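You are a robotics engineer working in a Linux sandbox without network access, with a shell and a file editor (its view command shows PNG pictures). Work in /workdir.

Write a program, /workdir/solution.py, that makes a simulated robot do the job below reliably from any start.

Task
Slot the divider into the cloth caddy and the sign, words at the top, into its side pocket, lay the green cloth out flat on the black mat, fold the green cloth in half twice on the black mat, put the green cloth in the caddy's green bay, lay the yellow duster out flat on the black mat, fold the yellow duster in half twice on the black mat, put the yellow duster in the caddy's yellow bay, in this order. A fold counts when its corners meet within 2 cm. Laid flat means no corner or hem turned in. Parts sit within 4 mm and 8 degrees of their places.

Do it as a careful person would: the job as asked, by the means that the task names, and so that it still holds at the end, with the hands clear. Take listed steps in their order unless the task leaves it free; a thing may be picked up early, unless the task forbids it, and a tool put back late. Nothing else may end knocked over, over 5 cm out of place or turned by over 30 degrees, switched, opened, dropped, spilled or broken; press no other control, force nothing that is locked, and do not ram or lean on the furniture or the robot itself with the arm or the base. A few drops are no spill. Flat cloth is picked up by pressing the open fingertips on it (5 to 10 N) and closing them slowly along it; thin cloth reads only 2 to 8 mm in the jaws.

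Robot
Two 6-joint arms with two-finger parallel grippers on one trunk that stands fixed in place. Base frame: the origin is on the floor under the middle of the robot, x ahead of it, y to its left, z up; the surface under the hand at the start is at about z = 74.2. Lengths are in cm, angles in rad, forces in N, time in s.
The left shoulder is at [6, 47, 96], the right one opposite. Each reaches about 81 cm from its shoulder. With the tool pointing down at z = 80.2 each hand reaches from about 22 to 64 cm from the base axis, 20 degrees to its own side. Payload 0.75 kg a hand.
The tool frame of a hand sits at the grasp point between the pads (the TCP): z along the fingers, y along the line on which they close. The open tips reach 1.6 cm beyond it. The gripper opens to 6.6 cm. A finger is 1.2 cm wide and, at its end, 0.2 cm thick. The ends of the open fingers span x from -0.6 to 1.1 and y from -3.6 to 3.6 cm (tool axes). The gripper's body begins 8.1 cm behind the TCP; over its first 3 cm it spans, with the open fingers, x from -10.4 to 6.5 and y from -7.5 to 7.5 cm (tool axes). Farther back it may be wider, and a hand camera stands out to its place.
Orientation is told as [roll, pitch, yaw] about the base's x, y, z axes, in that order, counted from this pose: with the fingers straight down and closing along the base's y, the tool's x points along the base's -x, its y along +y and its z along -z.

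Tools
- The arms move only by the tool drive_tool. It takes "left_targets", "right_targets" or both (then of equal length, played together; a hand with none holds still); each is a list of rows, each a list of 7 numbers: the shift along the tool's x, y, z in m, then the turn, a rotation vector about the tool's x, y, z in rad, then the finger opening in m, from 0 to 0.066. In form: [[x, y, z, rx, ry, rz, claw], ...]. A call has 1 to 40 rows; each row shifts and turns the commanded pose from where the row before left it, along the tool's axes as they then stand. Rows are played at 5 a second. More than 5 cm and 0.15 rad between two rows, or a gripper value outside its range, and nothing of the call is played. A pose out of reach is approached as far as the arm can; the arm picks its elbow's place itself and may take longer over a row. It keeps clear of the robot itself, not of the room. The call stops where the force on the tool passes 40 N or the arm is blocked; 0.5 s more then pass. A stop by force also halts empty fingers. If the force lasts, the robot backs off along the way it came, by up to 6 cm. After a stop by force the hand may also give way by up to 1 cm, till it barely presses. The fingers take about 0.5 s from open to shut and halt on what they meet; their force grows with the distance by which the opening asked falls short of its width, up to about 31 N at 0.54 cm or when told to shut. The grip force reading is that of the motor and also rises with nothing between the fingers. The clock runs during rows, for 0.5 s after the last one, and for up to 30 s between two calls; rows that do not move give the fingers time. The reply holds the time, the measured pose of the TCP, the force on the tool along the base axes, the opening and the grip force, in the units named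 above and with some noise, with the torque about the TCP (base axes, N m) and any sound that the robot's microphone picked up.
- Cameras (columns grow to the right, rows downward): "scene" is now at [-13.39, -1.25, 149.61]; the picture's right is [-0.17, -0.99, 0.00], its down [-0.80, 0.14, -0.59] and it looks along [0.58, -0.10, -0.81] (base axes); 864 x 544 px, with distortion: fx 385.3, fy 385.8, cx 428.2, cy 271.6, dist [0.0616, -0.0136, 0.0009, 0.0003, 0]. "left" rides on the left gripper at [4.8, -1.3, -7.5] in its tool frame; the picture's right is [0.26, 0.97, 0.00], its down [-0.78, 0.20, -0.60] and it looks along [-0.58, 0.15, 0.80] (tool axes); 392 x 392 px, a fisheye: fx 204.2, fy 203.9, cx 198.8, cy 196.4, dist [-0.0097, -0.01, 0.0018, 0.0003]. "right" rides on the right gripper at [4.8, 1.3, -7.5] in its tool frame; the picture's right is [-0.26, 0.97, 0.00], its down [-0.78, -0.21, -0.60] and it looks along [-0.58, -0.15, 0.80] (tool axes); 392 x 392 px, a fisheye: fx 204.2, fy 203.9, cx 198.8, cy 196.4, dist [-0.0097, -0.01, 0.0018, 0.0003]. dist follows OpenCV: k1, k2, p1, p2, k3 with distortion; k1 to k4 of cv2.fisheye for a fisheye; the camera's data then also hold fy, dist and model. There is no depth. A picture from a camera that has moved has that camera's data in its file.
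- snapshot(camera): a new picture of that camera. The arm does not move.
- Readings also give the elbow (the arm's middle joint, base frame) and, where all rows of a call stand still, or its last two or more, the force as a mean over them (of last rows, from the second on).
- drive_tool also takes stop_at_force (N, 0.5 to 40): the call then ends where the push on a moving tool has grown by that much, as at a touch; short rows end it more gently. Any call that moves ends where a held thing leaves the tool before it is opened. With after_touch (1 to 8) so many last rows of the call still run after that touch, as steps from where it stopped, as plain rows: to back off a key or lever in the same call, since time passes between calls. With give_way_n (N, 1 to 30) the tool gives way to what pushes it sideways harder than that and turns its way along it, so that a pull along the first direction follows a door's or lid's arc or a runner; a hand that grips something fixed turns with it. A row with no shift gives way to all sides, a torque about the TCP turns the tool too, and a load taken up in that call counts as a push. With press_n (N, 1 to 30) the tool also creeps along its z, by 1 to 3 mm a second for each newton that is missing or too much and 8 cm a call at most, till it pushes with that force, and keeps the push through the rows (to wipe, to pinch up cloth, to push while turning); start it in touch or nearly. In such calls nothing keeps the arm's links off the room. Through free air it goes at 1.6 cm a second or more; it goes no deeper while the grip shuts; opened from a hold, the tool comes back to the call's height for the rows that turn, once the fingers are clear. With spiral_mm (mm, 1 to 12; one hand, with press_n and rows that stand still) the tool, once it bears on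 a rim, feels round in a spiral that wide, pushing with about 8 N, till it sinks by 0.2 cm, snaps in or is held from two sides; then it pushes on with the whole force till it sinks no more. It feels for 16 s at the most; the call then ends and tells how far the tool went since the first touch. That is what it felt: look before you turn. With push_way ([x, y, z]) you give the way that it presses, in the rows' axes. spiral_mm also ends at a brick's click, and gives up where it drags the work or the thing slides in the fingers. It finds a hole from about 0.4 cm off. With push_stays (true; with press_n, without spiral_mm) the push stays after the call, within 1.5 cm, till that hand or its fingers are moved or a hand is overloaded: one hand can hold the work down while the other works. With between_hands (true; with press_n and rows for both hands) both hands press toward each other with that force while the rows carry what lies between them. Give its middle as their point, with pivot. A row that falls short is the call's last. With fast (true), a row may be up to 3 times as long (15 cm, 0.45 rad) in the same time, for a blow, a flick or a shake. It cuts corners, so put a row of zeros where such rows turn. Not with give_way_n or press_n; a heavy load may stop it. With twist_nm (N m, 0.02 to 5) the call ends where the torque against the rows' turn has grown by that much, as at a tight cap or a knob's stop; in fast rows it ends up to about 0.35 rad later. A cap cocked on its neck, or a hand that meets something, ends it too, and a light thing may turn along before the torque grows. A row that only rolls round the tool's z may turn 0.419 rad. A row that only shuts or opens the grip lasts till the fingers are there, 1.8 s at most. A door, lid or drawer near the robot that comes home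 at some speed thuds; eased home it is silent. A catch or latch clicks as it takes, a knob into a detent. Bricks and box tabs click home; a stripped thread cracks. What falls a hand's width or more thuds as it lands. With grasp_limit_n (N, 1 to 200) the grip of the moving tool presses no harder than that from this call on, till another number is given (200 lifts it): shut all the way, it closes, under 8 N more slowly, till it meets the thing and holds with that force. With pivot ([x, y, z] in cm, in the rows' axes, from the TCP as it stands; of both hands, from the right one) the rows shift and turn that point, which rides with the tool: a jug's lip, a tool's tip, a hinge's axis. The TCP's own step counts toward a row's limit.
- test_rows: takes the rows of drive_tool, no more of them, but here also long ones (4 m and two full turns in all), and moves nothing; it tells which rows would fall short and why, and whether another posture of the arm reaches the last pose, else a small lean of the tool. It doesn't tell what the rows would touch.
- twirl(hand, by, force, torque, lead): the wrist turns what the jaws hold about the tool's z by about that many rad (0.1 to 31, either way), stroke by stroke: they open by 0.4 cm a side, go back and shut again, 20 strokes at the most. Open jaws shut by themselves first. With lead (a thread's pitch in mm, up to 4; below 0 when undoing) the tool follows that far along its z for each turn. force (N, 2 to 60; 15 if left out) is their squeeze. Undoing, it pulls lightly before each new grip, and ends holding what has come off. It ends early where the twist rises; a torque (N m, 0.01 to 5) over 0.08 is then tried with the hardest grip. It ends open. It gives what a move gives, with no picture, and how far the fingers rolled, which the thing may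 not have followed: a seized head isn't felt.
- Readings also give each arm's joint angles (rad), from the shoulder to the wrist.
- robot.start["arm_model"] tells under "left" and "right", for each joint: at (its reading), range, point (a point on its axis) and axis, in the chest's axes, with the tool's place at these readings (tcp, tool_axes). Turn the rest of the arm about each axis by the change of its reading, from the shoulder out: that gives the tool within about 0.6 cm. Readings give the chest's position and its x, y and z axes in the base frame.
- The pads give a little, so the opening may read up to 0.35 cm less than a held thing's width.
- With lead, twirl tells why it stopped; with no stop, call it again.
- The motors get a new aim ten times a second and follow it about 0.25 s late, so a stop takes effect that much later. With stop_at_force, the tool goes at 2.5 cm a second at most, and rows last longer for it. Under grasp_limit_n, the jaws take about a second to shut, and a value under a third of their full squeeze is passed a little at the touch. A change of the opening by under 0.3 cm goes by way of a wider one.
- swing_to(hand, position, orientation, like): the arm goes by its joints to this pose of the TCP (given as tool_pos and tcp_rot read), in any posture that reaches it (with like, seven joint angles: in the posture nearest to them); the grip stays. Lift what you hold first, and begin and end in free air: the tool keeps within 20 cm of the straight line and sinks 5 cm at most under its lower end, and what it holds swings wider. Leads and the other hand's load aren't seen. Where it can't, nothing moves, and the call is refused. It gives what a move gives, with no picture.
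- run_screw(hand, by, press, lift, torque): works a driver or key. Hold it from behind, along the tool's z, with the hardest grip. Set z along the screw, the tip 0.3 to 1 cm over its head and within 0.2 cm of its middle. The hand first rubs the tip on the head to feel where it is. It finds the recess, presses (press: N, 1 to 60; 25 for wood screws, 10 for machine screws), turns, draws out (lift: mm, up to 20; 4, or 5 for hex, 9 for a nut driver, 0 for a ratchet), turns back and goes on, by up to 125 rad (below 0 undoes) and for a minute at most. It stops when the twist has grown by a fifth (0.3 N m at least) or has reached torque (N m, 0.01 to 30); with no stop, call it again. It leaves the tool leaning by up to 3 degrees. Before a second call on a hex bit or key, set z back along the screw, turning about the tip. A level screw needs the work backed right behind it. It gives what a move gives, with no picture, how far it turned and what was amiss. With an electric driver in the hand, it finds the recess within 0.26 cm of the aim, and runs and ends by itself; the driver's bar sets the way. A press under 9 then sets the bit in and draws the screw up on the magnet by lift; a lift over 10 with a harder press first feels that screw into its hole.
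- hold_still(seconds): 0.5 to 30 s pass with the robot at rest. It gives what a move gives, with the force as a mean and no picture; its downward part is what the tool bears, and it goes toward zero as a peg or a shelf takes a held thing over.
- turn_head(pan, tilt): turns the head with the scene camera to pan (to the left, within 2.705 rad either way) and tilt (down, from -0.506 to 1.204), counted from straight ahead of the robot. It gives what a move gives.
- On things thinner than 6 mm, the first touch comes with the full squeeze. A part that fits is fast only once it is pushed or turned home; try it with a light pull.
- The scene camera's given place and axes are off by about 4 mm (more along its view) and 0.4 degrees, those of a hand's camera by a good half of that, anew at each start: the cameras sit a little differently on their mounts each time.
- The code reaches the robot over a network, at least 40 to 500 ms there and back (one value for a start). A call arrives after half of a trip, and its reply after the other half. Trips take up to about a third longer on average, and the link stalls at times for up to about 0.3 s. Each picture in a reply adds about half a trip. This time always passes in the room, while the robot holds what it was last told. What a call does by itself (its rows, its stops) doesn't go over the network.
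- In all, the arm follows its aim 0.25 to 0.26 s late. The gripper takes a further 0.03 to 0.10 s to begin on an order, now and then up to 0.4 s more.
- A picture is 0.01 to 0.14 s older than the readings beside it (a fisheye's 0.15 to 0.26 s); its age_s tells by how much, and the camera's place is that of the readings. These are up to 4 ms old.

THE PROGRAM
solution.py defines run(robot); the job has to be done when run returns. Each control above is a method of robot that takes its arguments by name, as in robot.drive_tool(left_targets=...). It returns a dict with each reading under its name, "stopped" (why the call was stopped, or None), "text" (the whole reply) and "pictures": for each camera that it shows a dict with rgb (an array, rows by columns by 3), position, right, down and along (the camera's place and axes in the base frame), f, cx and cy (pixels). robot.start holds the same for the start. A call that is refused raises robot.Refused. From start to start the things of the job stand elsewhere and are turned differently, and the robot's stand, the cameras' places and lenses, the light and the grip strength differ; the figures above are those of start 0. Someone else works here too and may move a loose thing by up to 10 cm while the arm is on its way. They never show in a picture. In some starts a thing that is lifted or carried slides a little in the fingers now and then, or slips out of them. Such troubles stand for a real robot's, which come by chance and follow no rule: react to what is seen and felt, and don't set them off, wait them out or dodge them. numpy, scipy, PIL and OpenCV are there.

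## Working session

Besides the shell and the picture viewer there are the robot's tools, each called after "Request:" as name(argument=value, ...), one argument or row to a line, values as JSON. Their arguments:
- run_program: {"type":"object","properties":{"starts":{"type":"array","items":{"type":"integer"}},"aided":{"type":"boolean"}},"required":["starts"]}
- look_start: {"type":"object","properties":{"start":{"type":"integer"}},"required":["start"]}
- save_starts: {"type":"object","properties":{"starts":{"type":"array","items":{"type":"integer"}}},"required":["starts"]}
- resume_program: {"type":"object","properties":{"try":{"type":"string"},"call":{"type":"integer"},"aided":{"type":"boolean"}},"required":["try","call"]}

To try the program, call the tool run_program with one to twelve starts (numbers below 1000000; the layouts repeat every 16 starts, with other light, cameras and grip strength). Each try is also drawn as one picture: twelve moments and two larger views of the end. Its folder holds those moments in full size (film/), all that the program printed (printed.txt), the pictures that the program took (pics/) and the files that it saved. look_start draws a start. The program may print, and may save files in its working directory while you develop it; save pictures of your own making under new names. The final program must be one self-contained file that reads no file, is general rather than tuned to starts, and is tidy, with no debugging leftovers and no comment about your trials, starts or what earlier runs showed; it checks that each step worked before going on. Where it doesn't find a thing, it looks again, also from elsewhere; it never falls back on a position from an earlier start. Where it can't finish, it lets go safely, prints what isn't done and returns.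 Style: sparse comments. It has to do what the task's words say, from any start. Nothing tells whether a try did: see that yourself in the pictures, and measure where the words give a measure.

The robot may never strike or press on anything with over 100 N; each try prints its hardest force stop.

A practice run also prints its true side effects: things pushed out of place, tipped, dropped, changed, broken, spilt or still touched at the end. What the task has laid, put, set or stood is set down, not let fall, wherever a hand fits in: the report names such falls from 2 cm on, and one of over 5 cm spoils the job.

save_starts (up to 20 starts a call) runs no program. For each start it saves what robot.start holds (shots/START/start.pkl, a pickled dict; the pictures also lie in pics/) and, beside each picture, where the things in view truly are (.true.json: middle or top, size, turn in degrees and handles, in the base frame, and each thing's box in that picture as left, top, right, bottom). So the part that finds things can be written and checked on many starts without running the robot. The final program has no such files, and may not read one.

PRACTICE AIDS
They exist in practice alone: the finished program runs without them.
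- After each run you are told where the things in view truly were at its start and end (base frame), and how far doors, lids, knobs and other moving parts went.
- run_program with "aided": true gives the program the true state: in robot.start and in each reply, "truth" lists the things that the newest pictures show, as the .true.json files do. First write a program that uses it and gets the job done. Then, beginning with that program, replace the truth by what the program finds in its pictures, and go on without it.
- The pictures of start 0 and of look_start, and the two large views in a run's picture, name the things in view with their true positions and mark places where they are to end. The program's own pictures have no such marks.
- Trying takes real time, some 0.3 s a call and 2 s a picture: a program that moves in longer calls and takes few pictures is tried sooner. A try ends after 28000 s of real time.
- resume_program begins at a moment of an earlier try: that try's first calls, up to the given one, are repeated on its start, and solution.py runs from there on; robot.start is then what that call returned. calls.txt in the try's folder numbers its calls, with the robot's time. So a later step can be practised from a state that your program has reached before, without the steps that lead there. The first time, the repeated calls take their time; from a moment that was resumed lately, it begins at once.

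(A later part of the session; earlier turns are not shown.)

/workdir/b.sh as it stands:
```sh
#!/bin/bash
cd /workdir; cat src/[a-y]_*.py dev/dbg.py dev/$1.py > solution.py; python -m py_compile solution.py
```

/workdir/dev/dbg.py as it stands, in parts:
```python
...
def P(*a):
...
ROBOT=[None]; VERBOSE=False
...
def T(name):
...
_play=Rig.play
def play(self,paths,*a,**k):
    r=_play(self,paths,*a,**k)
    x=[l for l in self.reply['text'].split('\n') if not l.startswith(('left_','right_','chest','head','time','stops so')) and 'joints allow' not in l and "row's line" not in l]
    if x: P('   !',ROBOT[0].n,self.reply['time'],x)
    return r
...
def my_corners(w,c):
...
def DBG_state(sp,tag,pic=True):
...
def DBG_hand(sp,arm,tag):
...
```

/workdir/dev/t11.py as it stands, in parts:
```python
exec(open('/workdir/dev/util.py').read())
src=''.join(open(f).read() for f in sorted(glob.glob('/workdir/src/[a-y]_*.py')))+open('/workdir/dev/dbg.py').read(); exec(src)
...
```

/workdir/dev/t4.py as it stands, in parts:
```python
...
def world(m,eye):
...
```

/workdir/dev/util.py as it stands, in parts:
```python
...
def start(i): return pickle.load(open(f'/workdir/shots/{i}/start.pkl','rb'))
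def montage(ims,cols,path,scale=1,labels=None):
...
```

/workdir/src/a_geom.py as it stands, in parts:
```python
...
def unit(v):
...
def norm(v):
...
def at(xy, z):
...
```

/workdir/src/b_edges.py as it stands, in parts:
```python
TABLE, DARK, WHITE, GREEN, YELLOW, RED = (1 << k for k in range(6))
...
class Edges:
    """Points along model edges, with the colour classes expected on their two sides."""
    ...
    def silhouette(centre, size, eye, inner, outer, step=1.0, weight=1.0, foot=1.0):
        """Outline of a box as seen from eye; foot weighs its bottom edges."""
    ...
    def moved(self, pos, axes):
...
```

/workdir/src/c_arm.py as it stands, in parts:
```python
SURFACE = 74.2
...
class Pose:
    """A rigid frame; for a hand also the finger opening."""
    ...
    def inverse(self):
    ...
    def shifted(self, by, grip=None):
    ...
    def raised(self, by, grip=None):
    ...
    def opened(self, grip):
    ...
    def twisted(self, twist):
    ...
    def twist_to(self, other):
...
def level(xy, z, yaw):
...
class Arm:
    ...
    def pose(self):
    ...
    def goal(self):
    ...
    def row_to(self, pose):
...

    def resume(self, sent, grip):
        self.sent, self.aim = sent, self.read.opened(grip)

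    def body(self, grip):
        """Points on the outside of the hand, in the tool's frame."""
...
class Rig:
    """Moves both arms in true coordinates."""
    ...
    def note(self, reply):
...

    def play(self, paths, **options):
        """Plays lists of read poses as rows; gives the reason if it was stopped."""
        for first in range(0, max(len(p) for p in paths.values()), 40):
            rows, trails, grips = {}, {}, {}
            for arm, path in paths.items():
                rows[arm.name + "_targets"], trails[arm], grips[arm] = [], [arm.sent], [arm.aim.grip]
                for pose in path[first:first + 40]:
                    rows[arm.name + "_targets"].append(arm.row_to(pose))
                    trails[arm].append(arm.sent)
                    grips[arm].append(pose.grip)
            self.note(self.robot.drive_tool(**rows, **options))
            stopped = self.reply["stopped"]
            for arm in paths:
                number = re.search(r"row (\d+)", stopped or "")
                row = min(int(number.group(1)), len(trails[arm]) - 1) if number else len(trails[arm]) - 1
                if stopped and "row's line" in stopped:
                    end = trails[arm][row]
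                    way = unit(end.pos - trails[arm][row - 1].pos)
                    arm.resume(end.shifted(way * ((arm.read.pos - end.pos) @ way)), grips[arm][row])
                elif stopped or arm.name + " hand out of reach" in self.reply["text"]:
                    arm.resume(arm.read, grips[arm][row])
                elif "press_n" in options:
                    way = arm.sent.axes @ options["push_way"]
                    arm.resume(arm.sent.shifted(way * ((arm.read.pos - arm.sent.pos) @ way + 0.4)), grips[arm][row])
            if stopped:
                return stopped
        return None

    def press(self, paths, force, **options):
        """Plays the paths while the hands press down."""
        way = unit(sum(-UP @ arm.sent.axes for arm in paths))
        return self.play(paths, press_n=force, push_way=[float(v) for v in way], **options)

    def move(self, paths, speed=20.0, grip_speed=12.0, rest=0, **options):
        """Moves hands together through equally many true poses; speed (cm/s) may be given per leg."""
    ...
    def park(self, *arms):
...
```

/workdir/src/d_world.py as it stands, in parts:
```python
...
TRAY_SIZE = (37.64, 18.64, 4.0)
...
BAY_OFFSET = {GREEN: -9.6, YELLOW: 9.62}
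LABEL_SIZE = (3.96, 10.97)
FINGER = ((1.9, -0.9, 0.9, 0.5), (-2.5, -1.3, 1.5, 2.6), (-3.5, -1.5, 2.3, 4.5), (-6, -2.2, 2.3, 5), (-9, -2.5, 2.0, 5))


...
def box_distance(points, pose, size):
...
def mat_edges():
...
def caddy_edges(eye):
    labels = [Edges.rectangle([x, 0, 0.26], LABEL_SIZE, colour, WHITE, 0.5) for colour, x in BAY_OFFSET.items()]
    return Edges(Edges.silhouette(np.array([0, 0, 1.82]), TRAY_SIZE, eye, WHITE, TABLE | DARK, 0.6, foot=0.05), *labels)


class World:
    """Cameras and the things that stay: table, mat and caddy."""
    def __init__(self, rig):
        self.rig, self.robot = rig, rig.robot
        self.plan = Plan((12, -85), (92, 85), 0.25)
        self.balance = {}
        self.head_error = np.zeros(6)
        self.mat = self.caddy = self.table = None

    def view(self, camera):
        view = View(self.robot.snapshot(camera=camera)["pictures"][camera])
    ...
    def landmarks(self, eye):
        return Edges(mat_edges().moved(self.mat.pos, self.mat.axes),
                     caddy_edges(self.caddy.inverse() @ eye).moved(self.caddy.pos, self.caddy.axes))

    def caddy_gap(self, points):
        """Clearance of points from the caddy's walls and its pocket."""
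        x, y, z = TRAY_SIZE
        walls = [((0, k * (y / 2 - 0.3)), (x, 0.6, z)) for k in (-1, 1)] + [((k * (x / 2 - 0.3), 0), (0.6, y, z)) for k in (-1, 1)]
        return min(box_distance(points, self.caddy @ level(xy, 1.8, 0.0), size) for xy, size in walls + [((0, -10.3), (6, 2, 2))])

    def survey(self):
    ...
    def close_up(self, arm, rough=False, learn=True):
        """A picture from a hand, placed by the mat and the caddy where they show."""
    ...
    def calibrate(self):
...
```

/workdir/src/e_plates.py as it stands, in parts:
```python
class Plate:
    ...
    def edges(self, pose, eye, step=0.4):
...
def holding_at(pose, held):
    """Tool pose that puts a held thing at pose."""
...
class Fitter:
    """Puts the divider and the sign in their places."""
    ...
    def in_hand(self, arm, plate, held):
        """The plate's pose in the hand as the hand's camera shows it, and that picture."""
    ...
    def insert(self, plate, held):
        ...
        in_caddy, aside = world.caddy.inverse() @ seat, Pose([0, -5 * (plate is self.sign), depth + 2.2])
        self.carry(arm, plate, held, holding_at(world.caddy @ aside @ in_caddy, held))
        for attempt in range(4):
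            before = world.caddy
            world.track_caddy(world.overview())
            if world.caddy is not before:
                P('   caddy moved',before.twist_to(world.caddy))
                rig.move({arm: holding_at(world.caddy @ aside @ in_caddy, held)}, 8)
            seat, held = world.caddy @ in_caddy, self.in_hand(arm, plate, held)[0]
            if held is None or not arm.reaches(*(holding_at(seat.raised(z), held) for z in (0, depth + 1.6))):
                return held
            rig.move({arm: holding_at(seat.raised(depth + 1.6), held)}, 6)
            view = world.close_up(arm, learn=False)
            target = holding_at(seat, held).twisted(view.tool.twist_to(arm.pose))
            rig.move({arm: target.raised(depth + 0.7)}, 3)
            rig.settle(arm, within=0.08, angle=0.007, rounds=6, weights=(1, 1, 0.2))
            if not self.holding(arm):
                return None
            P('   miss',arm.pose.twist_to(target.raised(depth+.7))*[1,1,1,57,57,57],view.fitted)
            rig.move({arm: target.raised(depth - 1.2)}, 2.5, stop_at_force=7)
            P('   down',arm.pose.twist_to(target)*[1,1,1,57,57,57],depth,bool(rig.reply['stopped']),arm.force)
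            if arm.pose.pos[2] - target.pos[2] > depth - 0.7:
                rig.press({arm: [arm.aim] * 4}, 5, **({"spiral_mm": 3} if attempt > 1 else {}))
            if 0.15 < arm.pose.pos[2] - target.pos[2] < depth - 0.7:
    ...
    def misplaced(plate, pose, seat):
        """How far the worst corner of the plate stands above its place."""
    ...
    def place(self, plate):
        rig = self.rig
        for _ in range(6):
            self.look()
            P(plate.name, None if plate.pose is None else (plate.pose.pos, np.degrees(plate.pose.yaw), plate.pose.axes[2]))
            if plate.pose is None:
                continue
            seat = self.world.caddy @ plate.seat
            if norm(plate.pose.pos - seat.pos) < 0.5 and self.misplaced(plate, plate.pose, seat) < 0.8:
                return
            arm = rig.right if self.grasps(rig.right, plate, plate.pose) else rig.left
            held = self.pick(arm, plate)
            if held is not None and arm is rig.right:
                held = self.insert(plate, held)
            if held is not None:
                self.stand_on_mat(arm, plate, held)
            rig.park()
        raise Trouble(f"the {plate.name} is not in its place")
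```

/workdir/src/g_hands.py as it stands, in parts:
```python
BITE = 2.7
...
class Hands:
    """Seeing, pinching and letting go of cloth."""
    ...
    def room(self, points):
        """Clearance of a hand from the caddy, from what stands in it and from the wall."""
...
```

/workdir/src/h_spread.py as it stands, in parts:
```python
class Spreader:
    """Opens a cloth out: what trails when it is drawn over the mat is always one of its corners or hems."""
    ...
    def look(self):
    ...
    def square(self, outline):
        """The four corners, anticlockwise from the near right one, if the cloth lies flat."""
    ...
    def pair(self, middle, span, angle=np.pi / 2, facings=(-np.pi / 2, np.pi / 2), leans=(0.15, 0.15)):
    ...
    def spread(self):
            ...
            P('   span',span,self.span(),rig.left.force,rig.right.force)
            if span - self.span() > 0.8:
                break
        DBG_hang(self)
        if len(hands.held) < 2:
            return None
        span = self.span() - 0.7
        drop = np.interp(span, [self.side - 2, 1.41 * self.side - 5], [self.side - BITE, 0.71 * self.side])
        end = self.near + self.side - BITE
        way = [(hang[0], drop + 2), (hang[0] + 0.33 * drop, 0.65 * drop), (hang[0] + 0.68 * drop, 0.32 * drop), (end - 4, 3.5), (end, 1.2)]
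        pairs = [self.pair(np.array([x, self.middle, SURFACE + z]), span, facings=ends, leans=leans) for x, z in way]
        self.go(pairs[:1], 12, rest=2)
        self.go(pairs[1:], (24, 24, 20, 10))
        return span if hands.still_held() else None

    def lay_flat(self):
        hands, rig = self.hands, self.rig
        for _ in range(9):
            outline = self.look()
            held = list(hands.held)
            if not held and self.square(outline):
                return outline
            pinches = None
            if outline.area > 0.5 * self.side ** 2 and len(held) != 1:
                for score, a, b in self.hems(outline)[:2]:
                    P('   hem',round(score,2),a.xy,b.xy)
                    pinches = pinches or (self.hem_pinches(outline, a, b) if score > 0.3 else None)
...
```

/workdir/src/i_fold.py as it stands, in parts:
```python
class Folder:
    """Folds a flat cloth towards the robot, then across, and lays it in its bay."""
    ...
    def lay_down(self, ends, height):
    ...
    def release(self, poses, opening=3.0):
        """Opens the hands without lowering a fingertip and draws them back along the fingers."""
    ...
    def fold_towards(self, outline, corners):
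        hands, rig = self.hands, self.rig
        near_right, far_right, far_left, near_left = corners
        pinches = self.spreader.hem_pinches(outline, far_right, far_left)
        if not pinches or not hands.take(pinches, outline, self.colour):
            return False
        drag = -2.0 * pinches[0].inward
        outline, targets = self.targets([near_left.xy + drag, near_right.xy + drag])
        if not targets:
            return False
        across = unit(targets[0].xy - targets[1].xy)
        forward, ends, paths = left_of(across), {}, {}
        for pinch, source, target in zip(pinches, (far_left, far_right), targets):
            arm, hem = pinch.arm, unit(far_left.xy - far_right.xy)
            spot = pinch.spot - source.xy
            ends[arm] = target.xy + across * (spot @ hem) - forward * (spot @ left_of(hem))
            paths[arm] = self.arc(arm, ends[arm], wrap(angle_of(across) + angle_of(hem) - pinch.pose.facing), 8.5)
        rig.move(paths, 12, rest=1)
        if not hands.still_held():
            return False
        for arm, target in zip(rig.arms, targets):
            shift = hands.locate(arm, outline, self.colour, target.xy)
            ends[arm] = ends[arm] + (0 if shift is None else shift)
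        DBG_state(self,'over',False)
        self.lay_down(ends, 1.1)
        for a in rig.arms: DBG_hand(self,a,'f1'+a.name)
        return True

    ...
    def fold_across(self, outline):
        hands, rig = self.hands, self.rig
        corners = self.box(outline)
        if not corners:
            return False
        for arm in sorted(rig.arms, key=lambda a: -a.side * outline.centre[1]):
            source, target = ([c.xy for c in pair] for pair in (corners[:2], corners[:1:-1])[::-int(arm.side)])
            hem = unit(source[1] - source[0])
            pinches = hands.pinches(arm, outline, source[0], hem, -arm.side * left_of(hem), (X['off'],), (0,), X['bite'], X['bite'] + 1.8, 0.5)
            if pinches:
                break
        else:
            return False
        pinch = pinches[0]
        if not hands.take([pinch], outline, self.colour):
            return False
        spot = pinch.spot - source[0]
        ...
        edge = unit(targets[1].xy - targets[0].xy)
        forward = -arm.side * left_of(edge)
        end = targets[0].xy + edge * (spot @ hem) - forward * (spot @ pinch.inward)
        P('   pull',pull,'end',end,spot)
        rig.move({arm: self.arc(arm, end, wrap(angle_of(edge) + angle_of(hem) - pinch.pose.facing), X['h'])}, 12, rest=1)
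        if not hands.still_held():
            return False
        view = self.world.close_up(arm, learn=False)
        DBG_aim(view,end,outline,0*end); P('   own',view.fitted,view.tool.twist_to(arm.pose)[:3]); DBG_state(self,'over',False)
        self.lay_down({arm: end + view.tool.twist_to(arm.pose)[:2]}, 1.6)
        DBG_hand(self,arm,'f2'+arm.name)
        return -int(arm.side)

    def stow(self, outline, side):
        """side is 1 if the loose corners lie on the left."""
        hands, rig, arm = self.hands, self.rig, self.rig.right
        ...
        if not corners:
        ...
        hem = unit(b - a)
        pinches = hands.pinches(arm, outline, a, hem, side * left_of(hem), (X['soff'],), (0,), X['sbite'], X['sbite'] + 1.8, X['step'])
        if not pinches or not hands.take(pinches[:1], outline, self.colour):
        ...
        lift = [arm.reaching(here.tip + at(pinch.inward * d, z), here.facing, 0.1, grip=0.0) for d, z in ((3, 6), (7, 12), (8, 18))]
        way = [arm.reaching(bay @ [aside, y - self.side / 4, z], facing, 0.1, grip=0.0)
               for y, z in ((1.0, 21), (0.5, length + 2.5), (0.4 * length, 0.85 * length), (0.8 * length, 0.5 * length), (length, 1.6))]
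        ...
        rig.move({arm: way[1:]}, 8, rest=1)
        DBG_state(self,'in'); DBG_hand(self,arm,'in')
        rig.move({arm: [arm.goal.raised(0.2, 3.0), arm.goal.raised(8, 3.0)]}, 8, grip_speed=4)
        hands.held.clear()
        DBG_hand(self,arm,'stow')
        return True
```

View /workdir/v/a.png

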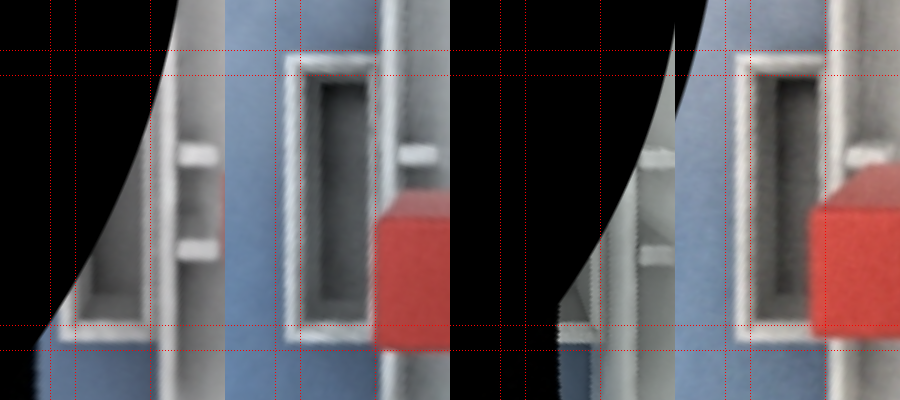

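```bash
cd /workdir; cat > dev/ed.py <<'E'
def sub(f,a,b):
    f='/workdir/src/'+f; s=open(f).read(); assert s.count(a)==1,(f,a,s.count(a)); open(f,'w').write(s.replace(a,b))
def between(f,a,b,new):
    f='/workdir/src/'+f; s=open(f).read(); i=s.index(a); j=s.index(b,i) if b else len(s); open(f,'w').write(s[:i]+new+s[j:])
E
python - <<'E'
exec(open('/workdir/dev/ed.py').read())
sub('d_world.py',"LABEL_SIZE = (3.96, 10.97)\n","LABEL_SIZE = (3.96, 10.97)\nPOCKET, POCKET_SIZE = np.array([0, -10.31, 1.4]), (5.76, 2.0, 2.8)\n")
sub('d_world.py',"""    return Edges(Edges.silhouette(np.array([0, 0, 1.82]), TRAY_SIZE, eye, WHITE, TABLE | DARK, 0.6, foot=0.05), *labels)
""","""    return Edges(Edges.silhouette(np.array([0, 0, 1.82]), TRAY_SIZE, eye, WHITE, TABLE | DARK, 0.6, foot=0.05),
                 Edges.silhouette(POCKET, POCKET_SIZE, eye, WHITE, TABLE, 0.4, foot=0.05), *labels)
""")
sub('d_world.py',"""        return Edges(mat_edges().moved(self.mat.pos, self.mat.axes),
                     caddy_edges(self.caddy.inverse() @ eye).moved(self.caddy.pos, self.caddy.axes))
""","""        parts = [(mat_edges(), self.mat), (caddy_edges(self.caddy.inverse() @ eye), self.caddy)]
        parts += [(plate.edges(self.caddy @ plate.seat, eye, 0.6), self.caddy @ plate.seat) for plate in self.fitted]
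        return Edges(*(edges.moved(pose.pos, pose.axes) for edges, pose in parts))
""")
sub('d_world.py',"        self.mat = self.caddy = self.table = None\n","        self.mat = self.caddy = self.table = None\n        self.fitted = []\n")
sub('d_world.py',"""        return min(box_distance(points, self.caddy @ level(xy, 1.8, 0.0), size) for xy, size in walls + [((0, -10.3), (6, 2, 2))])
""","""        gaps = [box_distance(points, self.caddy @ level(xy, 1.8, 0.0), size) for xy, size in walls]
        return min(gaps + [box_distance(points, self.caddy @ Pose(POCKET), POCKET_SIZE)])
""")
f='e_plates.py'
sub(f,"seat, held = world.caddy @ in_caddy, self.in_hand(arm, plate, held)[0]","seat, (held, view) = world.caddy @ in_caddy, self.in_hand(arm, plate, held)")
sub(f,"""            rig.move({arm: holding_at(seat.raised(depth + 1.6), held)}, 6)
            view = world.close_up(arm, learn=False)
            target = holding_at(seat, held).twisted(view.tool.twist_to(arm.pose))
            rig.move({arm: target.raised(depth + 0.7)}, 3)
""","""            target = holding_at(seat, held).twisted(view.tool.twist_to(arm.pose))
            rig.move({arm: [target.raised(depth + 1.6), target.raised(depth + 0.7)]}, (6, 3))
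""")
sub(f,"""self.misplaced(plate, plate.pose, seat) < 0.8:
""","""self.misplaced(plate, plate.pose, seat) < 0.8:
                self.world.fitted = [self.divider]
""")
E
python - <<'E'
exec(open('/workdir/dev/util.py').read())
fs=sorted(glob.glob('/workdir/runs/018_start[45]/h*.pkl')+glob.glob('/workdir/runs/018_start10/h*.pkl')+glob.glob('/workdir/runs/02[0-2]_start5/h*.pkl'))
ims=[];lb=[]
for f in fs:
    d,c,col=pickle.load(open(f,'rb')); ims.append(d['rgb'][:300,40:350]); lb.append(f[14:].replace('start','')[:-4])
    print(lb[-1],np.round(c-[0,0,74.2],1).tolist())
montage(ims[:15],5,'/workdir/v/a.png',1.0,lb)
E
```

```text
018_10/h147_f1left [[28.8, -15.7, 0.4], [30.0, -15.2, 1.7], [29.6, 12.1, 1.5], [27.9, 12.0, 0.3]]
018_10/h148_f1right [[28.8, -15.7, 0.4], [30.0, -15.2, 1.7], [29.6, 12.1, 1.5], [27.9, 12.0, 0.3]]
018_10/h167_f2right [[29.2, 1.2, 4.9], [29.7, 4.1, 3.4], [28.7, 4.6, 1.3], [27.1, 4.5, 0.2]]
018_10/h183_stow [[43.7, -31.7, 1.7], [37.7, -29.3, 0.5], [33.0, -29.5, 1.0], [30.0, -32.7, 3.4]]
018_4/h144_f1left [[29.7, -16.6, 1.7], [31.1, -17.6, 0.5], [28.5, 9.9, 0.4], [28.6, 9.8, 0.9]]
018_4/h145_f1right [[29.7, -16.6, 1.7], [31.1, -17.6, 0.5], [28.5, 9.9, 0.4], [28.6, 9.8, 0.9]]
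018_4/h165_f2right [[27.8, 0.9, 1.3], [29.7, -0.3, 2.2], [27.9, 3.1, 0.3], [28.0, 3.0, 0.9]]
018_4/h181_stow [[37.4, -30.0, 0.5], [40.9, -32.9, 1.4], [30.1, -33.1, 0.7], [31.6, -31.7, 0.7]]
018_5/h166_f1left [[30.5, -17.4, 1.0], [28.1, 9.7, 1.4], [27.7, 9.7, 0.3], [30.1, -17.9, 0.3]]
018_5/h167_f1right [[30.5, -17.4, 1.0], [28.1, 9.7, 1.4], [27.7, 9.7, 0.3], [30.1, -17.9, 0.3]]
018_5/h187_f2right [[30.2, 3.7, 1.6], [28.9, 3.8, 1.3], [28.5, 4.0, 0.3], [27.3, -4.2, 1.5]]
021_5/h186_f2right [[27.2, 4.7, 1.9], [26.9, 4.9, 1.1], [26.7, 5.1, 0.3], [26.6, 2.4, 3.0]]
021_5/h200_in [[43.7, -32.0, 4.2], [44.2, -30.8, 4.1], [43.2, -29.7, 0.5], [41.1, -31.6, 5.7]]
021_5/h202_stow [[43.7, -28.1, 2.0], [44.2, -27.9, 1.2], [43.2, -29.7, 0.5], [39.8, -27.8, 2.8]]
022_5/h187_f2right [[28.4, 4.0, 1.7], [27.8, 3.3, 1.2], [27.4, 3.2, 0.3], [28.1, 2.6, 2.8]]
022_5/h201_in [[44.0, -30.3, 4.5], [43.7, -29.6, 4.5], [41.5, -28.0, 2.5], [42.3, -31.6, 5.7]]
022_5/h203_stow [[44.9, -28.5, 1.8], [44.1, -27.3, 1.6], [43.5, -26.4, 2.9], [43.2, -27.6, 2.9]]
```

View /workdir/v/a.png

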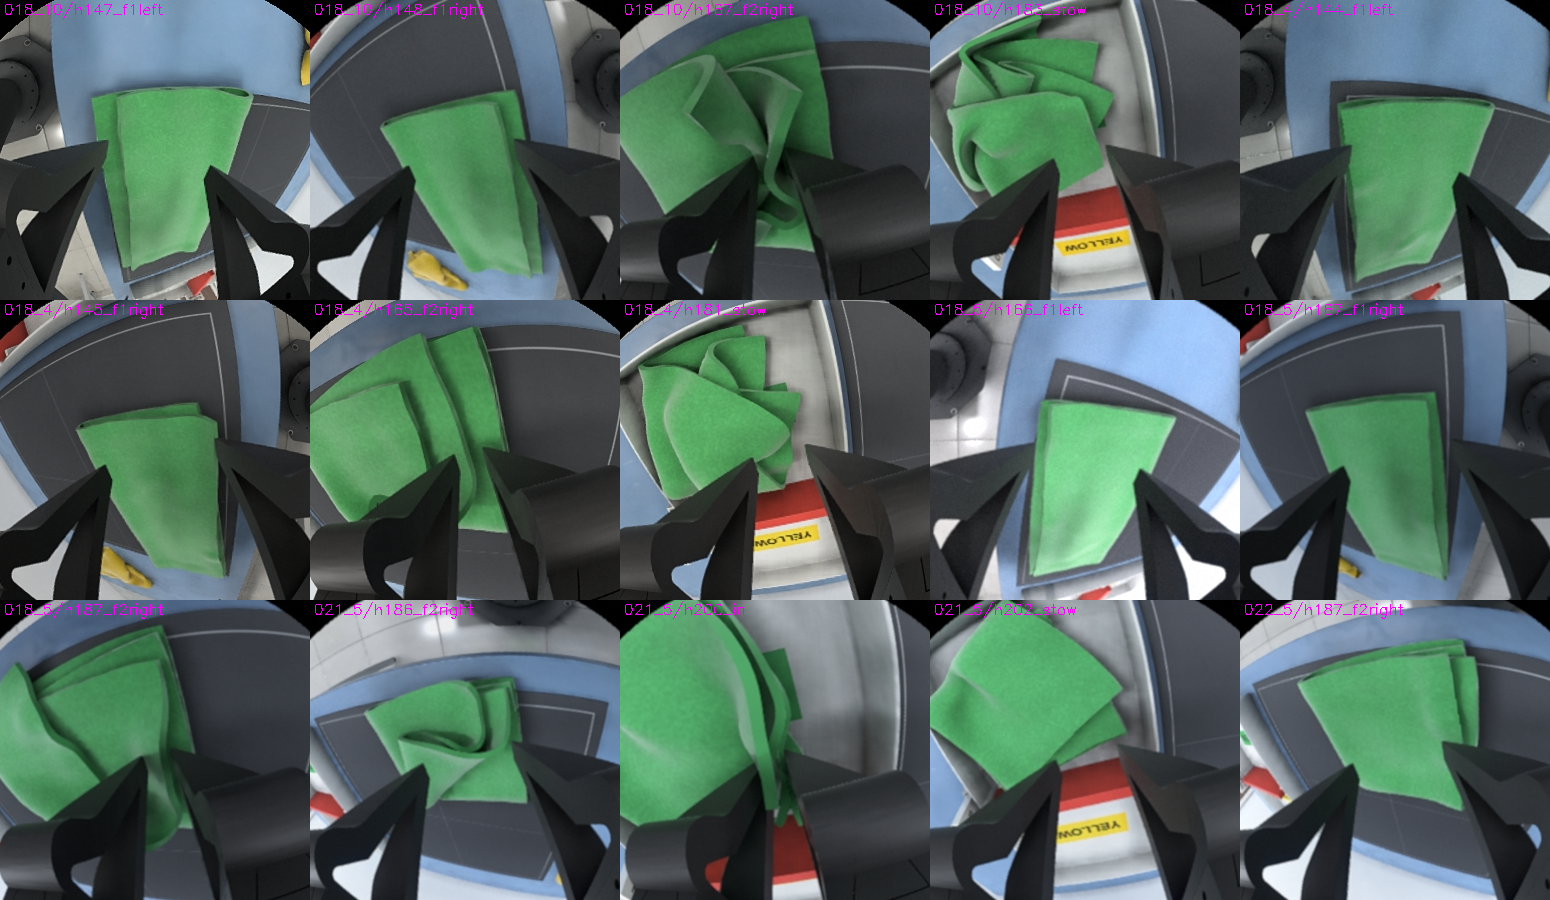

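```bash
cd /workdir; python - <<'E'
exec(open('/workdir/dev/ed.py').read())
between('c_arm.py',"    def play(self","    def press(self",'''    def play(self, paths, **options):
        """Plays lists of read poses as rows; gives the reason if it was stopped."""
        first, count, skip = 0, max(len(p) for p in paths.values()), 0
        while first < count:
            rows, trails = {}, {}
            for arm, path in paths.items():
                rows[arm.name + "_targets"], trails[arm] = [], [(arm.sent, arm.aim)]
                for pose in path[first:first + 40]:
                    rows[arm.name + "_targets"].append(arm.row_to(pose))
                    trails[arm].append((arm.sent, arm.aim))
            self.note(self.robot.drive_tool(**rows, **options))
            stopped, played = self.reply["stopped"], min(count - first, 40)
            short = re.findall(r"(\\w+) hand out of reach.*?row (\\d+)", self.reply["text"])
            ends = re.findall(r"row (\\d+)", stopped or "")[:1] or [number for _, number in short]
            row = min([played] + [max(int(number), 1) for number in ends])
            for arm, trail in trails.items():
                arm.sent, arm.aim = trail[row]
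                if stopped and "row's line" in stopped:
                    way = unit(arm.sent.pos - trail[row - 1][0].pos)
                    arm.resume(arm.sent.shifted(way * ((arm.read.pos - arm.sent.pos) @ way)))
                elif stopped or arm.name in dict(short):
                    arm.resume(arm.read)
                elif "press_n" in options:
                    way = arm.sent.axes @ options["push_way"]
                    arm.resume(arm.sent.shifted(way * ((arm.read.pos - arm.sent.pos) @ way + 0.4)))
            if stopped:
                return stopped
            # a row that falls short ends the call; the rest of the way is taken up a little farther on
            skip += row < played
            first = min(first + row + skip, count - 1) if row < played else first + row
        return None

''')
sub('c_arm.py',"""    def resume(self, sent, grip):
        self.sent, self.aim = sent, self.read.opened(grip)
""","""    def resume(self, sent):
        self.sent, self.aim = sent, self.read.opened(self.aim.grip)
""")
f='h_spread.py'
sub(f,"        end = self.near + self.side - BITE\n","""        end, middle = self.near + min(drop + 2, self.side - BITE), self.middle
        while hands.room(self.pair(np.array([end, middle, SURFACE + 1]), span, facings=ends, leans=leans)[1] @ rig.right.body(4.5)) < 1.2:
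            middle += 0.5
""")
sub(f,"pairs = [self.pair(np.array([x, self.middle, SURFACE + z])","pairs = [self.pair(np.array([x, middle, SURFACE + z])")
sub(f,"        for _ in range(9):\n","        for _ in range(12):\n")
f='i_fold.py'
s=open('src/'+f).read()
s=s.replace("X['off']","X.off").replace("X['bite']","X.bite").replace("X['h']","X.h").replace("X['soff']","X.soff").replace("X['sbite']","X.sbite").replace("X['step']","X.step")
open('src/'+f,'w').write(s)
sub(f,"length = self.side / 2 - X.sbite + 0.5","length = self.side / 2 - X.sbite - 0.1")
sub(f,"bay @ [aside, y - self.side / 4, z]","bay @ [aside, y - self.side / 4 - 0.6, z]")
sub(f,"        DBG_state(self,'over',False)\n        self.lay_down(ends, 1.1)","        self.lay_down(ends, 1.1)")
sub(f,"; DBG_state(self,'over',False)","")
sub(f,"        rig.move({arm: [arm.goal.raised(0.2, 3.0), arm.goal.raised(8, 3.0)]}, 8, grip_speed=4)\n        hands.held.clear()\n","        self.release({arm: arm.goal})\n")
sub(f,"        DBG_state(self,'in'); DBG_hand(self,arm,'in')\n","        DBG_hand(self,arm,'in')\n")
s=open('dev/dbg.py').read()
s=s[:s.index('def cloth(h')]+'''class X: off=5.5;bite=4.2;h=11.5;soff=4.5;sbite=4.0;step=1.6
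START=int(re.findall(r'start(\\d+)',os.getcwd()+'start0')[0])
def measure(sp,tag,o=None):
    c=my_corners(sp.world,sp.colour); t=T(sp.colour)
    if c is None: return
    box=None if o is None else np.round(sorted(cv2.minAreaRect(o.points.astype(np.float32))[1]),1)
    if tag=='flat': r='open %.2f sides %s zmax %.1f'%(t['lies_open'],np.round([norm(c[k]-c[k-1]) for k in range(4)],1),c[:,2].max()-74.2)
    elif tag=='f1':
        pairs=min((((0,1),(2,3)),((0,3),(1,2))),key=lambda p:sum(norm(c[a]-c[b]) for a,b in p))
        pairs=sorted([sorted([c[a],c[b]],key=lambda q:q[2]) for a,b in pairs],key=lambda p:-p[0][1])
        r='top-bottom '+' '.join(str(np.round(b-a,1)) for a,b in pairs)+' worst %.1f'%max(norm(a-b) for a,b in pairs)
    else:
        d=c[np.argsort(c[:,2])]
        r='xy %.1f 3d %.1f '%(max(norm((a-b)[:2]) for a in c for b in c),max(norm(a-b) for a in c for b in c))+' '.join(str(np.round(q-at(d[0],74.2),1)) for q in d[1:])
    ref=sp.world.mat.pos if tag!='stow' else sp.world.caddy@[BAY_OFFSET[sp.colour],0,0]
    P('M','gy'[sp.colour==YELLOW],tag,ROBOT[0].n,'t%d'%ROBOT[0].time,r,'box',box,'at',np.round((c.mean(0)-ref)[:2],1))
def cloth(h,colour):
    sp=Spreader(h,colour,28.0); f=Folder(sp)
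    o=sp.lay_flat(); measure(sp,'flat',o)
    if not f.fold_towards(o,sp.square(o)): P('M fold1 failed'); return False
    o=sp.look(); measure(sp,'f1',o)
    side=f.fold_across(o)
    if not side: P('M fold2 failed'); return False
    o=sp.look(); measure(sp,'f2',o)
    if not f.stow(o,side): P('M stow failed'); return False
    h.rig.park(); DBG_state(sp,'end'); measure(sp,'stow'); return True
'''
open('dev/dbg.py','w').write(s)
E
cat > dev/p_x.py <<'E'
@guarded
def run(robot):
    rig=Rig(robot); w=World(rig); rig.park(); w.survey(); w.calibrate(); f=Fitter(w); f.place(f.divider); f.place(f.sign)
    h=Hands(w)
    if cloth(h,GREEN): cloth(h,YELLOW)
E
rm -f dev/hang; ./b.sh p_x
```

```text
Traceback (most recent call last):
  File "<stdin>", line 58, in <module>
ValueError: substring not found
```

Request:
run_program(
  starts=[34,35,36,37,39,40,42,45,47,48],
  aided=true,
)

```text
start 34: the program ran to its end; ended at 202 s after 124 calls; force stops 0; side effects: none; picture: runs/024_start34/film.png
truly, at the start (base frame, cm): red divider middle [54.6, -0.7, 76.7], turned -90.0 degrees; white sign middle [50.0, 8.1, 77.7], turned -125.0 degrees; green cloth middle [38.3, 35.3, 77.0], its own corners [[44.4, 42.5, 74.8], [35.5, 38.1, 74.3], [31.3, 28.3, 74.3], [43.6, 43.6, 78.7]], 19% lying open; black mat top [47.7, 3.5, 74.2], turned -90.0 degrees; caddy's green bay top [38.4, -26.0, 74.4], turned -90.0 degrees; yellow duster middle [56.7, 34.0, 75.5], its own corners [[58.2, 41.0, 74.1], [60.7, 29.9, 74.1], [59.5, 29.0, 77.2], [52.8, 45.1, 74.2]], 31% lying open; caddy's yellow bay top [57.6, -26.0, 74.4], turned -90.0 degrees; cloth caddy middle [48.0, -27.0, 76.0], turned -90.0 degrees
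truly, at the end (base frame, cm): red divider middle [48.1, -26.1, 76.9], turned -90.0 degrees; white sign middle [48.1, -36.2, 77.9], turned 180.0 degrees; green cloth middle [38.3, 35.3, 77.0], its own corners [[44.4, 42.5, 74.8], [35.5, 38.1, 74.3], [31.3, 28.3, 74.3], [43.6, 43.6, 78.7]], 19% lying open; black mat top [47.7, 3.5, 74.2], turned -90.0 degrees; caddy's green bay top [38.4, -26.0, 74.4], turned -90.0 degrees; yellow duster middle [56.7, 34.0, 75.5], its own corners [[58.2, 41.0, 74.1], [60.7, 29.9, 74.1], [59.5, 29.0, 77.2], [52.8, 45.1, 74.2]], 31% lying open; caddy's yellow bay top [57.6, -26.0, 74.4], turned -90.0 degrees; cloth caddy middle [48.0, -27.0, 76.0], turned -90.0 degrees
CRASH

start 35: the program ran to its end; ended at 102 s after 72 calls; force stops 0; side effects: none; picture: runs/024_start35/film.png
truly, at the start (base frame, cm): red divider middle [53.5, 7.5, 76.7], turned -82.0 degrees; white sign middle [49.8, -9.1, 77.7], turned -130.0 degrees; green cloth middle [37.8, 29.4, 76.9], its own corners [[43.7, 36.2, 74.7], [35.7, 32.0, 74.3], [30.5, 24.0, 74.4], [43.9, 36.7, 76.0]], 19% lying open; black mat top [47.7, 3.5, 74.2], turned -90.0 degrees; caddy's green bay top [38.4, -26.0, 74.4], turned -90.0 degrees; yellow duster middle [56.7, 34.0, 75.5], its own corners [[58.2, 41.0, 74.1], [60.7, 30.0, 74.1], [59.5, 29.0, 77.2], [52.7, 45.1, 74.2]], 31% lying open; caddy's yellow bay top [57.6, -26.0, 74.4], turned -90.0 degrees
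truly, at the end (base frame, cm): red divider middle [48.0, -26.0, 76.9], turned -90.0 degrees; white sign middle [48.1, -36.3, 77.9], turned 180.0 degrees; green cloth middle [37.8, 29.4, 76.9], its own corners [[43.7, 36.2, 74.7], [35.7, 32.0, 74.3], [30.5, 24.0, 74.4], [43.9, 36.7, 76.0]], 19% lying open; black mat top [47.7, 3.5, 74.2], turned -90.0 degrees; caddy's green bay top [38.4, -26.0, 74.4], turned -90.0 degrees; yellow duster middle [56.7, 34.0, 75.5], its own corners [[58.2, 41.0, 74.1], [60.7, 30.0, 74.1], [59.5, 29.0, 77.2], [52.7, 45.1, 74.2]], 31% lying open; caddy's yellow bay top [57.6, -26.0, 74.4], turned -90.0 degrees; cloth caddy middle [48.0, -27.0, 76.0], turned -90.0 degrees
CRASH

start 36: the program ran to its end; ended at 106 s after 79 calls; force stops 0; side effects: none; picture: runs/024_start36/film.png
truly, at the start (base frame, cm): red divider middle [50.3, -5.5, 76.7], turned -102.0 degrees; white sign middle [47.8, -19.6, 77.7], turned -121.0 degrees; green cloth middle [38.2, 26.7, 76.8], its own corners [[44.0, 34.8, 75.1], [35.4, 30.0, 74.3], [30.8, 21.5, 74.3], [44.9, 33.8, 75.9]], 20% lying open; black mat top [47.7, -6.5, 74.2], turned -90.0 degrees; caddy's green bay top [38.4, -36.0, 74.4], turned -90.0 degrees; yellow duster middle [56.7, 24.0, 75.5], its own corners [[58.2, 31.0, 74.1], [60.7, 20.0, 74.1], [59.5, 19.0, 77.2], [52.7, 35.1, 74.2]], 31% lying open; caddy's yellow bay top [57.6, -36.0, 74.4], turned -90.0 degrees; cloth caddy middle [48.0, -37.0, 76.0], turned -90.0 degrees
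truly, at the end (base frame, cm): red divider middle [48.0, -36.1, 76.9], turned -90.0 degrees; white sign middle [48.1, -46.3, 77.9], turned -179.0 degrees; green cloth middle [38.2, 26.7, 76.8], its own corners [[44.0, 34.8, 75.1], [35.4, 30.0, 74.3], [30.8, 21.5, 74.3], [44.9, 33.8, 75.9]], 20% lying open; black mat top [47.7, -6.5, 74.2], turned -90.0 degrees; caddy's green bay top [38.4, -36.0, 74.4], turned -90.0 degrees; yellow duster middle [56.7, 24.0, 75.5], its own corners [[58.2, 31.0, 74.1], [60.7, 20.0, 74.1], [59.5, 19.0, 77.2], [52.7, 35.1, 74.2]], 31% lying open; caddy's yellow bay top [57.6, -36.0, 74.4], turned -90.0 degrees; cloth caddy middle [48.0, -37.0, 76.0], turned -90.0 degrees
CRASH

start 37: the program ran to its end; ended at 127 s after 89 calls; force stops 0; side effects: none; picture: runs/024_start37/film.png
truly, at the start (base frame, cm): red divider middle [43.9, -0.2, 76.7], turned -58.0 degrees; white sign middle [56.0, -16.7, 77.7], turned -87.0 degrees; green cloth middle [33.7, 26.4, 76.7], its own corners [[39.6, 34.0, 74.8], [31.0, 29.6, 74.3], [26.1, 21.7, 74.3], [40.2, 34.3, 76.1]], 20% lying open; black mat top [47.7, -6.5, 74.2], turned -90.0 degrees; caddy's green bay top [38.4, -36.0, 74.4], turned -90.0 degrees; yellow duster middle [59.9, 22.6, 75.5], its own corners [[60.9, 30.7, 74.1], [64.0, 18.6, 74.1], [60.6, 22.3, 78.0], [54.4, 32.9, 74.2]], 29% lying open; caddy's yellow bay top [57.6, -36.0, 74.4], turned -90.0 degrees
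truly, at the end (base frame, cm): red divider middle [48.0, -35.9, 76.9], turned -90.0 degrees; white sign middle [48.1, -46.3, 77.9], turned -180.0 degrees; green cloth middle [33.7, 26.4, 76.7], its own corners [[39.6, 34.0, 74.8], [31.0, 29.6, 74.3], [26.1, 21.7, 74.3], [40.2, 34.3, 76.1]], 20% lying open; black mat top [47.7, -6.5, 74.2], turned -90.0 degrees; caddy's green bay top [38.4, -36.0, 74.4], turned -90.0 degrees; yellow duster middle [59.9, 22.6, 75.5], its own corners [[60.9, 30.7, 74.1], [64.0, 18.6, 74.1], [60.6, 22.3, 78.0], [54.4, 32.9, 74.2]], 29% lying open; caddy's yellow bay top [57.6, -36.0, 74.4], turned -90.0 degrees; cloth caddy middle [48.0, -37.0, 76.0], turned -90.0 degrees
CRASH

start 39: the program ran to its end; ended at 119 s after 78 calls; force stops 0; side effects: none; picture: runs/024_start39/film.png
truly, at the start (base frame, cm): red divider middle [51.0, -12.0, 76.7], turned -112.0 degrees; white sign middle [42.6, -7.8, 77.7], turned -126.0 degrees; green cloth middle [38.4, 17.8, 77.0], its own corners [[44.5, 24.8, 74.5], [35.7, 19.9, 74.3], [31.2, 13.0, 74.5], [42.3, 27.3, 79.6]], 20% lying open; black mat top [47.7, -6.5, 74.2], turned -90.0 degrees; caddy's green bay top [38.4, -36.0, 74.4], turned -90.0 degrees; yellow duster middle [56.7, 24.0, 75.5], its own corners [[58.2, 31.0, 74.1], [60.7, 19.9, 74.1], [59.5, 19.0, 77.2], [52.8, 35.1, 74.2]], 31% lying open; caddy's yellow bay top [57.6, -36.0, 74.4], turned -90.0 degrees; cloth caddy middle [48.0, -37.0, 76.0], turned -90.0 degrees
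truly, at the end (base frame, cm): red divider middle [48.0, -36.0, 76.9], turned -90.0 degrees; white sign middle [48.1, -46.4, 77.9], turned -180.0 degrees; green cloth middle [38.4, 17.8, 77.0], its own corners [[44.5, 24.8, 74.5], [35.7, 19.9, 74.3], [31.2, 13.0, 74.5], [42.3, 27.3, 79.6]], 20% lying open; black mat top [47.7, -6.5, 74.2], turned -90.0 degrees; caddy's green bay top [38.4, -36.0, 74.4], turned -90.0 degrees; yellow duster middle [56.7, 24.0, 75.5], its own corners [[58.2, 31.0, 74.1], [60.7, 19.9, 74.1], [59.5, 19.0, 77.2], [52.8, 35.1, 74.2]], 31% lying open; caddy's yellow bay top [57.6, -36.0, 74.4], turned -90.0 degrees; cloth caddy middle [48.0, -37.0, 76.0], turned -90.0 degrees
CRASH

start 40: the program ran to its end; ended at 140 s after 95 calls; force stops 0; side effects: none; picture: runs/024_start40/film.png
truly, at the start (base frame, cm): red divider middle [52.8, -5.1, 76.7], turned -94.0 degrees; white sign middle [48.5, 0.2, 77.7], turned -69.0 degrees; green cloth middle [34.3, 30.0, 76.9], its own corners [[40.6, 36.7, 74.5], [31.8, 32.2, 74.3], [26.2, 25.2, 74.9], [38.2, 39.3, 77.9]], 20% lying open; black mat top [47.7, -1.5, 74.2], turned -90.0 degrees; caddy's green bay top [38.4, -31.0, 74.4], turned -90.0 degrees; yellow duster middle [63.1, 30.5, 75.7], its own corners [[66.1, 37.8, 74.1], [66.4, 25.7, 74.1], [62.4, 30.7, 77.0], [60.3, 42.1, 74.3]], 31% lying open; caddy's yellow bay top [57.6, -31.0, 74.4], turned -90.0 degrees; cloth caddy middle [48.0, -32.0, 76.0], turned -90.0 degrees
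truly, at the end (base frame, cm): red divider middle [48.1, -31.1, 76.9], turned -90.0 degrees; white sign middle [48.1, -41.3, 77.9], turned -179.0 degrees; green cloth middle [34.3, 30.0, 76.9], its own corners [[40.6, 36.7, 74.5], [31.8, 32.2, 74.3], [26.2, 25.2, 74.9], [38.2, 39.3, 77.9]], 20% lying open; black mat top [47.7, -1.5, 74.2], turned -90.0 degrees; caddy's green bay top [38.4, -31.0, 74.4], turned -90.0 degrees; yellow duster middle [63.1, 30.5, 75.7], its own corners [[66.1, 37.8, 74.1], [66.4, 25.7, 74.1], [62.4, 30.7, 77.0], [60.3, 42.1, 74.3]], 31% lying open; caddy's yellow bay top [57.6, -31.0, 74.4], turned -90.0 degrees; cloth caddy middle [48.0, -32.0, 76.0], turned -90.0 degrees
CRASH

start 42: the program ran to its end; ended at 103 s after 73 calls; force stops 0; side effects: none; picture: runs/024_start42/film.png
truly, at the start (base frame, cm): red divider middle [53.1, -14.4, 76.7], turned -117.0 degrees; white sign middle [37.4, -13.2, 77.7], turned -107.0 degrees; green cloth middle [35.9, 27.9, 77.1], its own corners [[40.4, 35.6, 74.7], [33.0, 29.7, 74.3], [29.6, 21.7, 74.5], [40.9, 36.5, 77.8]], 19% lying open; black mat top [47.7, -6.5, 74.2], turned -90.0 degrees; caddy's green bay top [38.4, -36.0, 74.4], turned -90.0 degrees; yellow duster middle [56.7, 24.0, 75.5], its own corners [[58.2, 31.0, 74.1], [60.7, 19.9, 74.1], [59.5, 19.0, 77.2], [52.8, 35.1, 74.2]], 31% lying open; caddy's yellow bay top [57.6, -36.0, 74.4], turned -90.0 degrees; cloth caddy middle [48.0, -37.0, 76.0], turned -90.0 degrees
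truly, at the end (base frame, cm): red divider middle [48.0, -35.9, 76.9], turned -90.0 degrees; white sign middle [48.1, -46.3, 77.9], turned -180.0 degrees; green cloth middle [35.9, 27.9, 77.1], its own corners [[40.4, 35.6, 74.7], [33.0, 29.7, 74.3], [29.6, 21.7, 74.5], [40.9, 36.5, 77.8]], 19% lying open; black mat top [47.7, -6.5, 74.2], turned -90.0 degrees; caddy's green bay top [38.4, -36.0, 74.4], turned -90.0 degrees; yellow duster middle [56.7, 24.0, 75.5], its own corners [[58.2, 31.0, 74.1], [60.7, 19.9, 74.1], [59.5, 19.0, 77.2], [52.8, 35.1, 74.2]], 31% lying open; caddy's yellow bay top [57.6, -36.0, 74.4], turned -90.0 degrees; cloth caddy middle [48.0, -37.0, 76.0], turned -90.0 degrees
CRASH

start 45: the program ran to its end; ended at 145 s after 76 calls; force stops 0; side effects: none; picture: runs/024_start45/film.png
truly, at the start (base frame, cm): red divider middle [47.3, 8.9, 76.7], turned -74.0 degrees; white sign middle [39.6, -7.8, 77.7], turned -89.0 degrees; green cloth middle [35.8, 35.8, 76.9], its own corners [[39.2, 44.3, 74.5], [32.0, 37.4, 74.3], [30.4, 28.5, 74.3], [37.3, 45.7, 78.0]], 19% lying open; black mat top [47.7, 3.5, 74.2], turned -90.0 degrees; caddy's green bay top [38.4, -26.0, 74.4], turned -90.0 degrees; yellow duster middle [62.2, 33.0, 75.6], its own corners [[64.2, 41.1, 74.1], [66.0, 28.5, 74.1], [61.8, 31.9, 77.7], [58.2, 44.5, 74.1]], 33% lying open; caddy's yellow bay top [57.6, -26.0, 74.4], turned -90.0 degrees; cloth caddy middle [48.0, -27.0, 76.0], turned -90.0 degrees
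truly, at the end (base frame, cm): red divider middle [48.1, -25.9, 76.9], turned -90.0 degrees; white sign middle [48.1, -36.4, 77.9], turned -180.0 degrees; green cloth middle [35.8, 35.8, 76.9], its own corners [[39.2, 44.3, 74.5], [32.0, 37.4, 74.3], [30.4, 28.5, 74.3], [37.3, 45.7, 78.0]], 19% lying open; black mat top [47.7, 3.5, 74.2], turned -90.0 degrees; caddy's green bay top [38.4, -26.0, 74.4], turned -90.0 degrees; yellow duster middle [62.2, 33.0, 75.6], its own corners [[64.2, 41.1, 74.1], [66.0, 28.5, 74.1], [61.8, 31.9, 77.7], [58.2, 44.5, 74.1]], 33% lying open; caddy's yellow bay top [57.6, -26.0, 74.4], turned -90.0 degrees; cloth caddy middle [48.0, -27.0, 76.0], turned -90.0 degrees
CRASH

start 47: the program ran to its end; ended at 105 s after 79 calls; force stops 0; side effects: none; picture: runs/024_start47/film.png
truly, at the start (base frame, cm): red divider middle [48.2, 9.0, 76.7], turned -80.0 degrees; white sign middle [39.5, -6.8, 77.7], turned -110.0 degrees; green cloth middle [35.2, 38.9, 77.0], its own corners [[40.9, 45.8, 74.4], [32.3, 41.6, 74.3], [28.6, 33.0, 74.3], [39.4, 47.8, 77.1]], 18% lying open; black mat top [47.7, 3.5, 74.2], turned -90.0 degrees; caddy's green bay top [38.4, -26.0, 74.4], turned -90.0 degrees; yellow duster middle [61.2, 33.9, 75.7], its own corners [[62.8, 41.0, 74.1], [65.8, 29.6, 74.1], [62.3, 34.1, 78.4], [55.6, 44.5, 74.1]], 29% lying open; caddy's yellow bay top [57.6, -26.0, 74.4], turned -90.0 degrees; cloth caddy middle [48.0, -27.0, 76.0], turned -90.0 degrees
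truly, at the end (base frame, cm): red divider middle [48.1, -25.9, 76.9], turned -90.0 degrees; white sign middle [48.1, -36.2, 77.9], turned 180.0 degrees; green cloth middle [35.2, 38.9, 77.0], its own corners [[40.9, 45.8, 74.4], [32.3, 41.6, 74.3], [28.6, 33.0, 74.3], [39.4, 47.8, 77.1]], 18% lying open; black mat top [47.7, 3.5, 74.2], turned -90.0 degrees; caddy's green bay top [38.4, -26.0, 74.4], turned -90.0 degrees; yellow duster middle [61.2, 33.9, 75.7], its own corners [[62.8, 41.0, 74.1], [65.8, 29.6, 74.1], [62.3, 34.1, 78.4], [55.6, 44.5, 74.1]], 29% lying open; caddy's yellow bay top [57.6, -26.0, 74.4], turned -90.0 degrees; cloth caddy middle [48.0, -27.0, 76.0], turned -90.0 degrees
CRASH

start 48: the program ran to its end; ended at 106 s after 83 calls; force stops 0; side effects: none; picture: runs/024_start48/film.png
truly, at the start (base frame, cm): red divider middle [49.1, -4.4, 76.7], turned -99.0 degrees; white sign middle [39.9, -11.1, 77.7], turned -113.0 degrees; green cloth middle [36.3, 24.5, 76.8], its own corners [[39.5, 33.0, 74.5], [32.6, 26.1, 74.3], [31.8, 15.7, 74.4], [36.8, 34.6, 78.0]], 19% lying open; black mat top [47.7, -6.5, 74.2], turned -90.0 degrees; caddy's green bay top [38.4, -36.0, 74.4], turned -90.0 degrees; yellow duster middle [56.7, 24.0, 75.5], its own corners [[58.2, 31.0, 74.1], [60.7, 19.9, 74.1], [59.5, 19.0, 77.2], [52.8, 35.1, 74.2]], 31% lying open; caddy's yellow bay top [57.6, -36.0, 74.4], turned -90.0 degrees; cloth caddy middle [48.0, -37.0, 76.0], turned -90.0 degrees
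truly, at the end (base frame, cm): red divider middle [48.0, -36.0, 76.9], turned -90.0 degrees; white sign middle [48.0, -46.3, 77.9], turned 180.0 degrees; green cloth middle [36.3, 24.5, 76.8], its own corners [[39.5, 33.0, 74.5], [32.6, 26.1, 74.3], [31.8, 15.7, 74.4], [36.8, 34.6, 78.0]], 19% lying open; black mat top [47.7, -6.5, 74.2], turned -90.0 degrees; caddy's green bay top [38.4, -36.0, 74.4], turned -90.0 degrees; yellow duster middle [56.7, 24.0, 75.5], its own corners [[58.2, 31.0, 74.1], [60.7, 19.9, 74.1], [59.5, 19.0, 77.2], [52.8, 35.1, 74.2]], 31% lying open; caddy's yellow bay top [57.6, -36.0, 74.4], turned -90.0 degrees; cloth caddy middle [48.0, -37.0, 76.0], turned -90.0 degrees
CRASH
```

```bash
cd /workdir; cat > dev/r.sh <<'E'
cd /workdir; N=${1:-$(ls runs | tail -1 | cut -c1-3)}
for r in runs/${N}_*; do echo "== ${r#runs/} seat-tries $(grep -c SEAT $r/log.txt) looks $(grep -c ^LOOK $r/log.txt) alerts $(grep -c '^   !' $r/log.txt)"; grep "^M \|Error\|Trouble:" $r/log.txt | sed 's/^M //; s/  */ /g; s/\[ /[/g; s/ \]/]/g' | cut -c1-170; done
E
bash dev/r.sh
```

```text
== 024_start34 seat-tries 4 looks 0 alerts 0
NameError: name 'cloth' is not defined
== 024_start35 seat-tries 2 looks 0 alerts 0
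NameError: name 'cloth' is not defined
== 024_start36 seat-tries 2 looks 0 alerts 0
NameError: name 'cloth' is not defined
== 024_start37 seat-tries 2 looks 0 alerts 1
NameError: name 'cloth' is not defined
== 024_start39 seat-tries 2 looks 0 alerts 0
NameError: name 'cloth' is not defined
== 024_start40 seat-tries 3 looks 0 alerts 0
NameError: name 'cloth' is not defined
== 024_start42 seat-tries 2 looks 0 alerts 0
NameError: name 'cloth' is not defined
== 024_start45 seat-tries 2 looks 0 alerts 0
NameError: name 'cloth' is not defined
== 024_start47 seat-tries 2 looks 0 alerts 0
NameError: name 'cloth' is not defined
== 024_start48 seat-tries 3 looks 0 alerts 0
NameError: name 'cloth' is not defined
```

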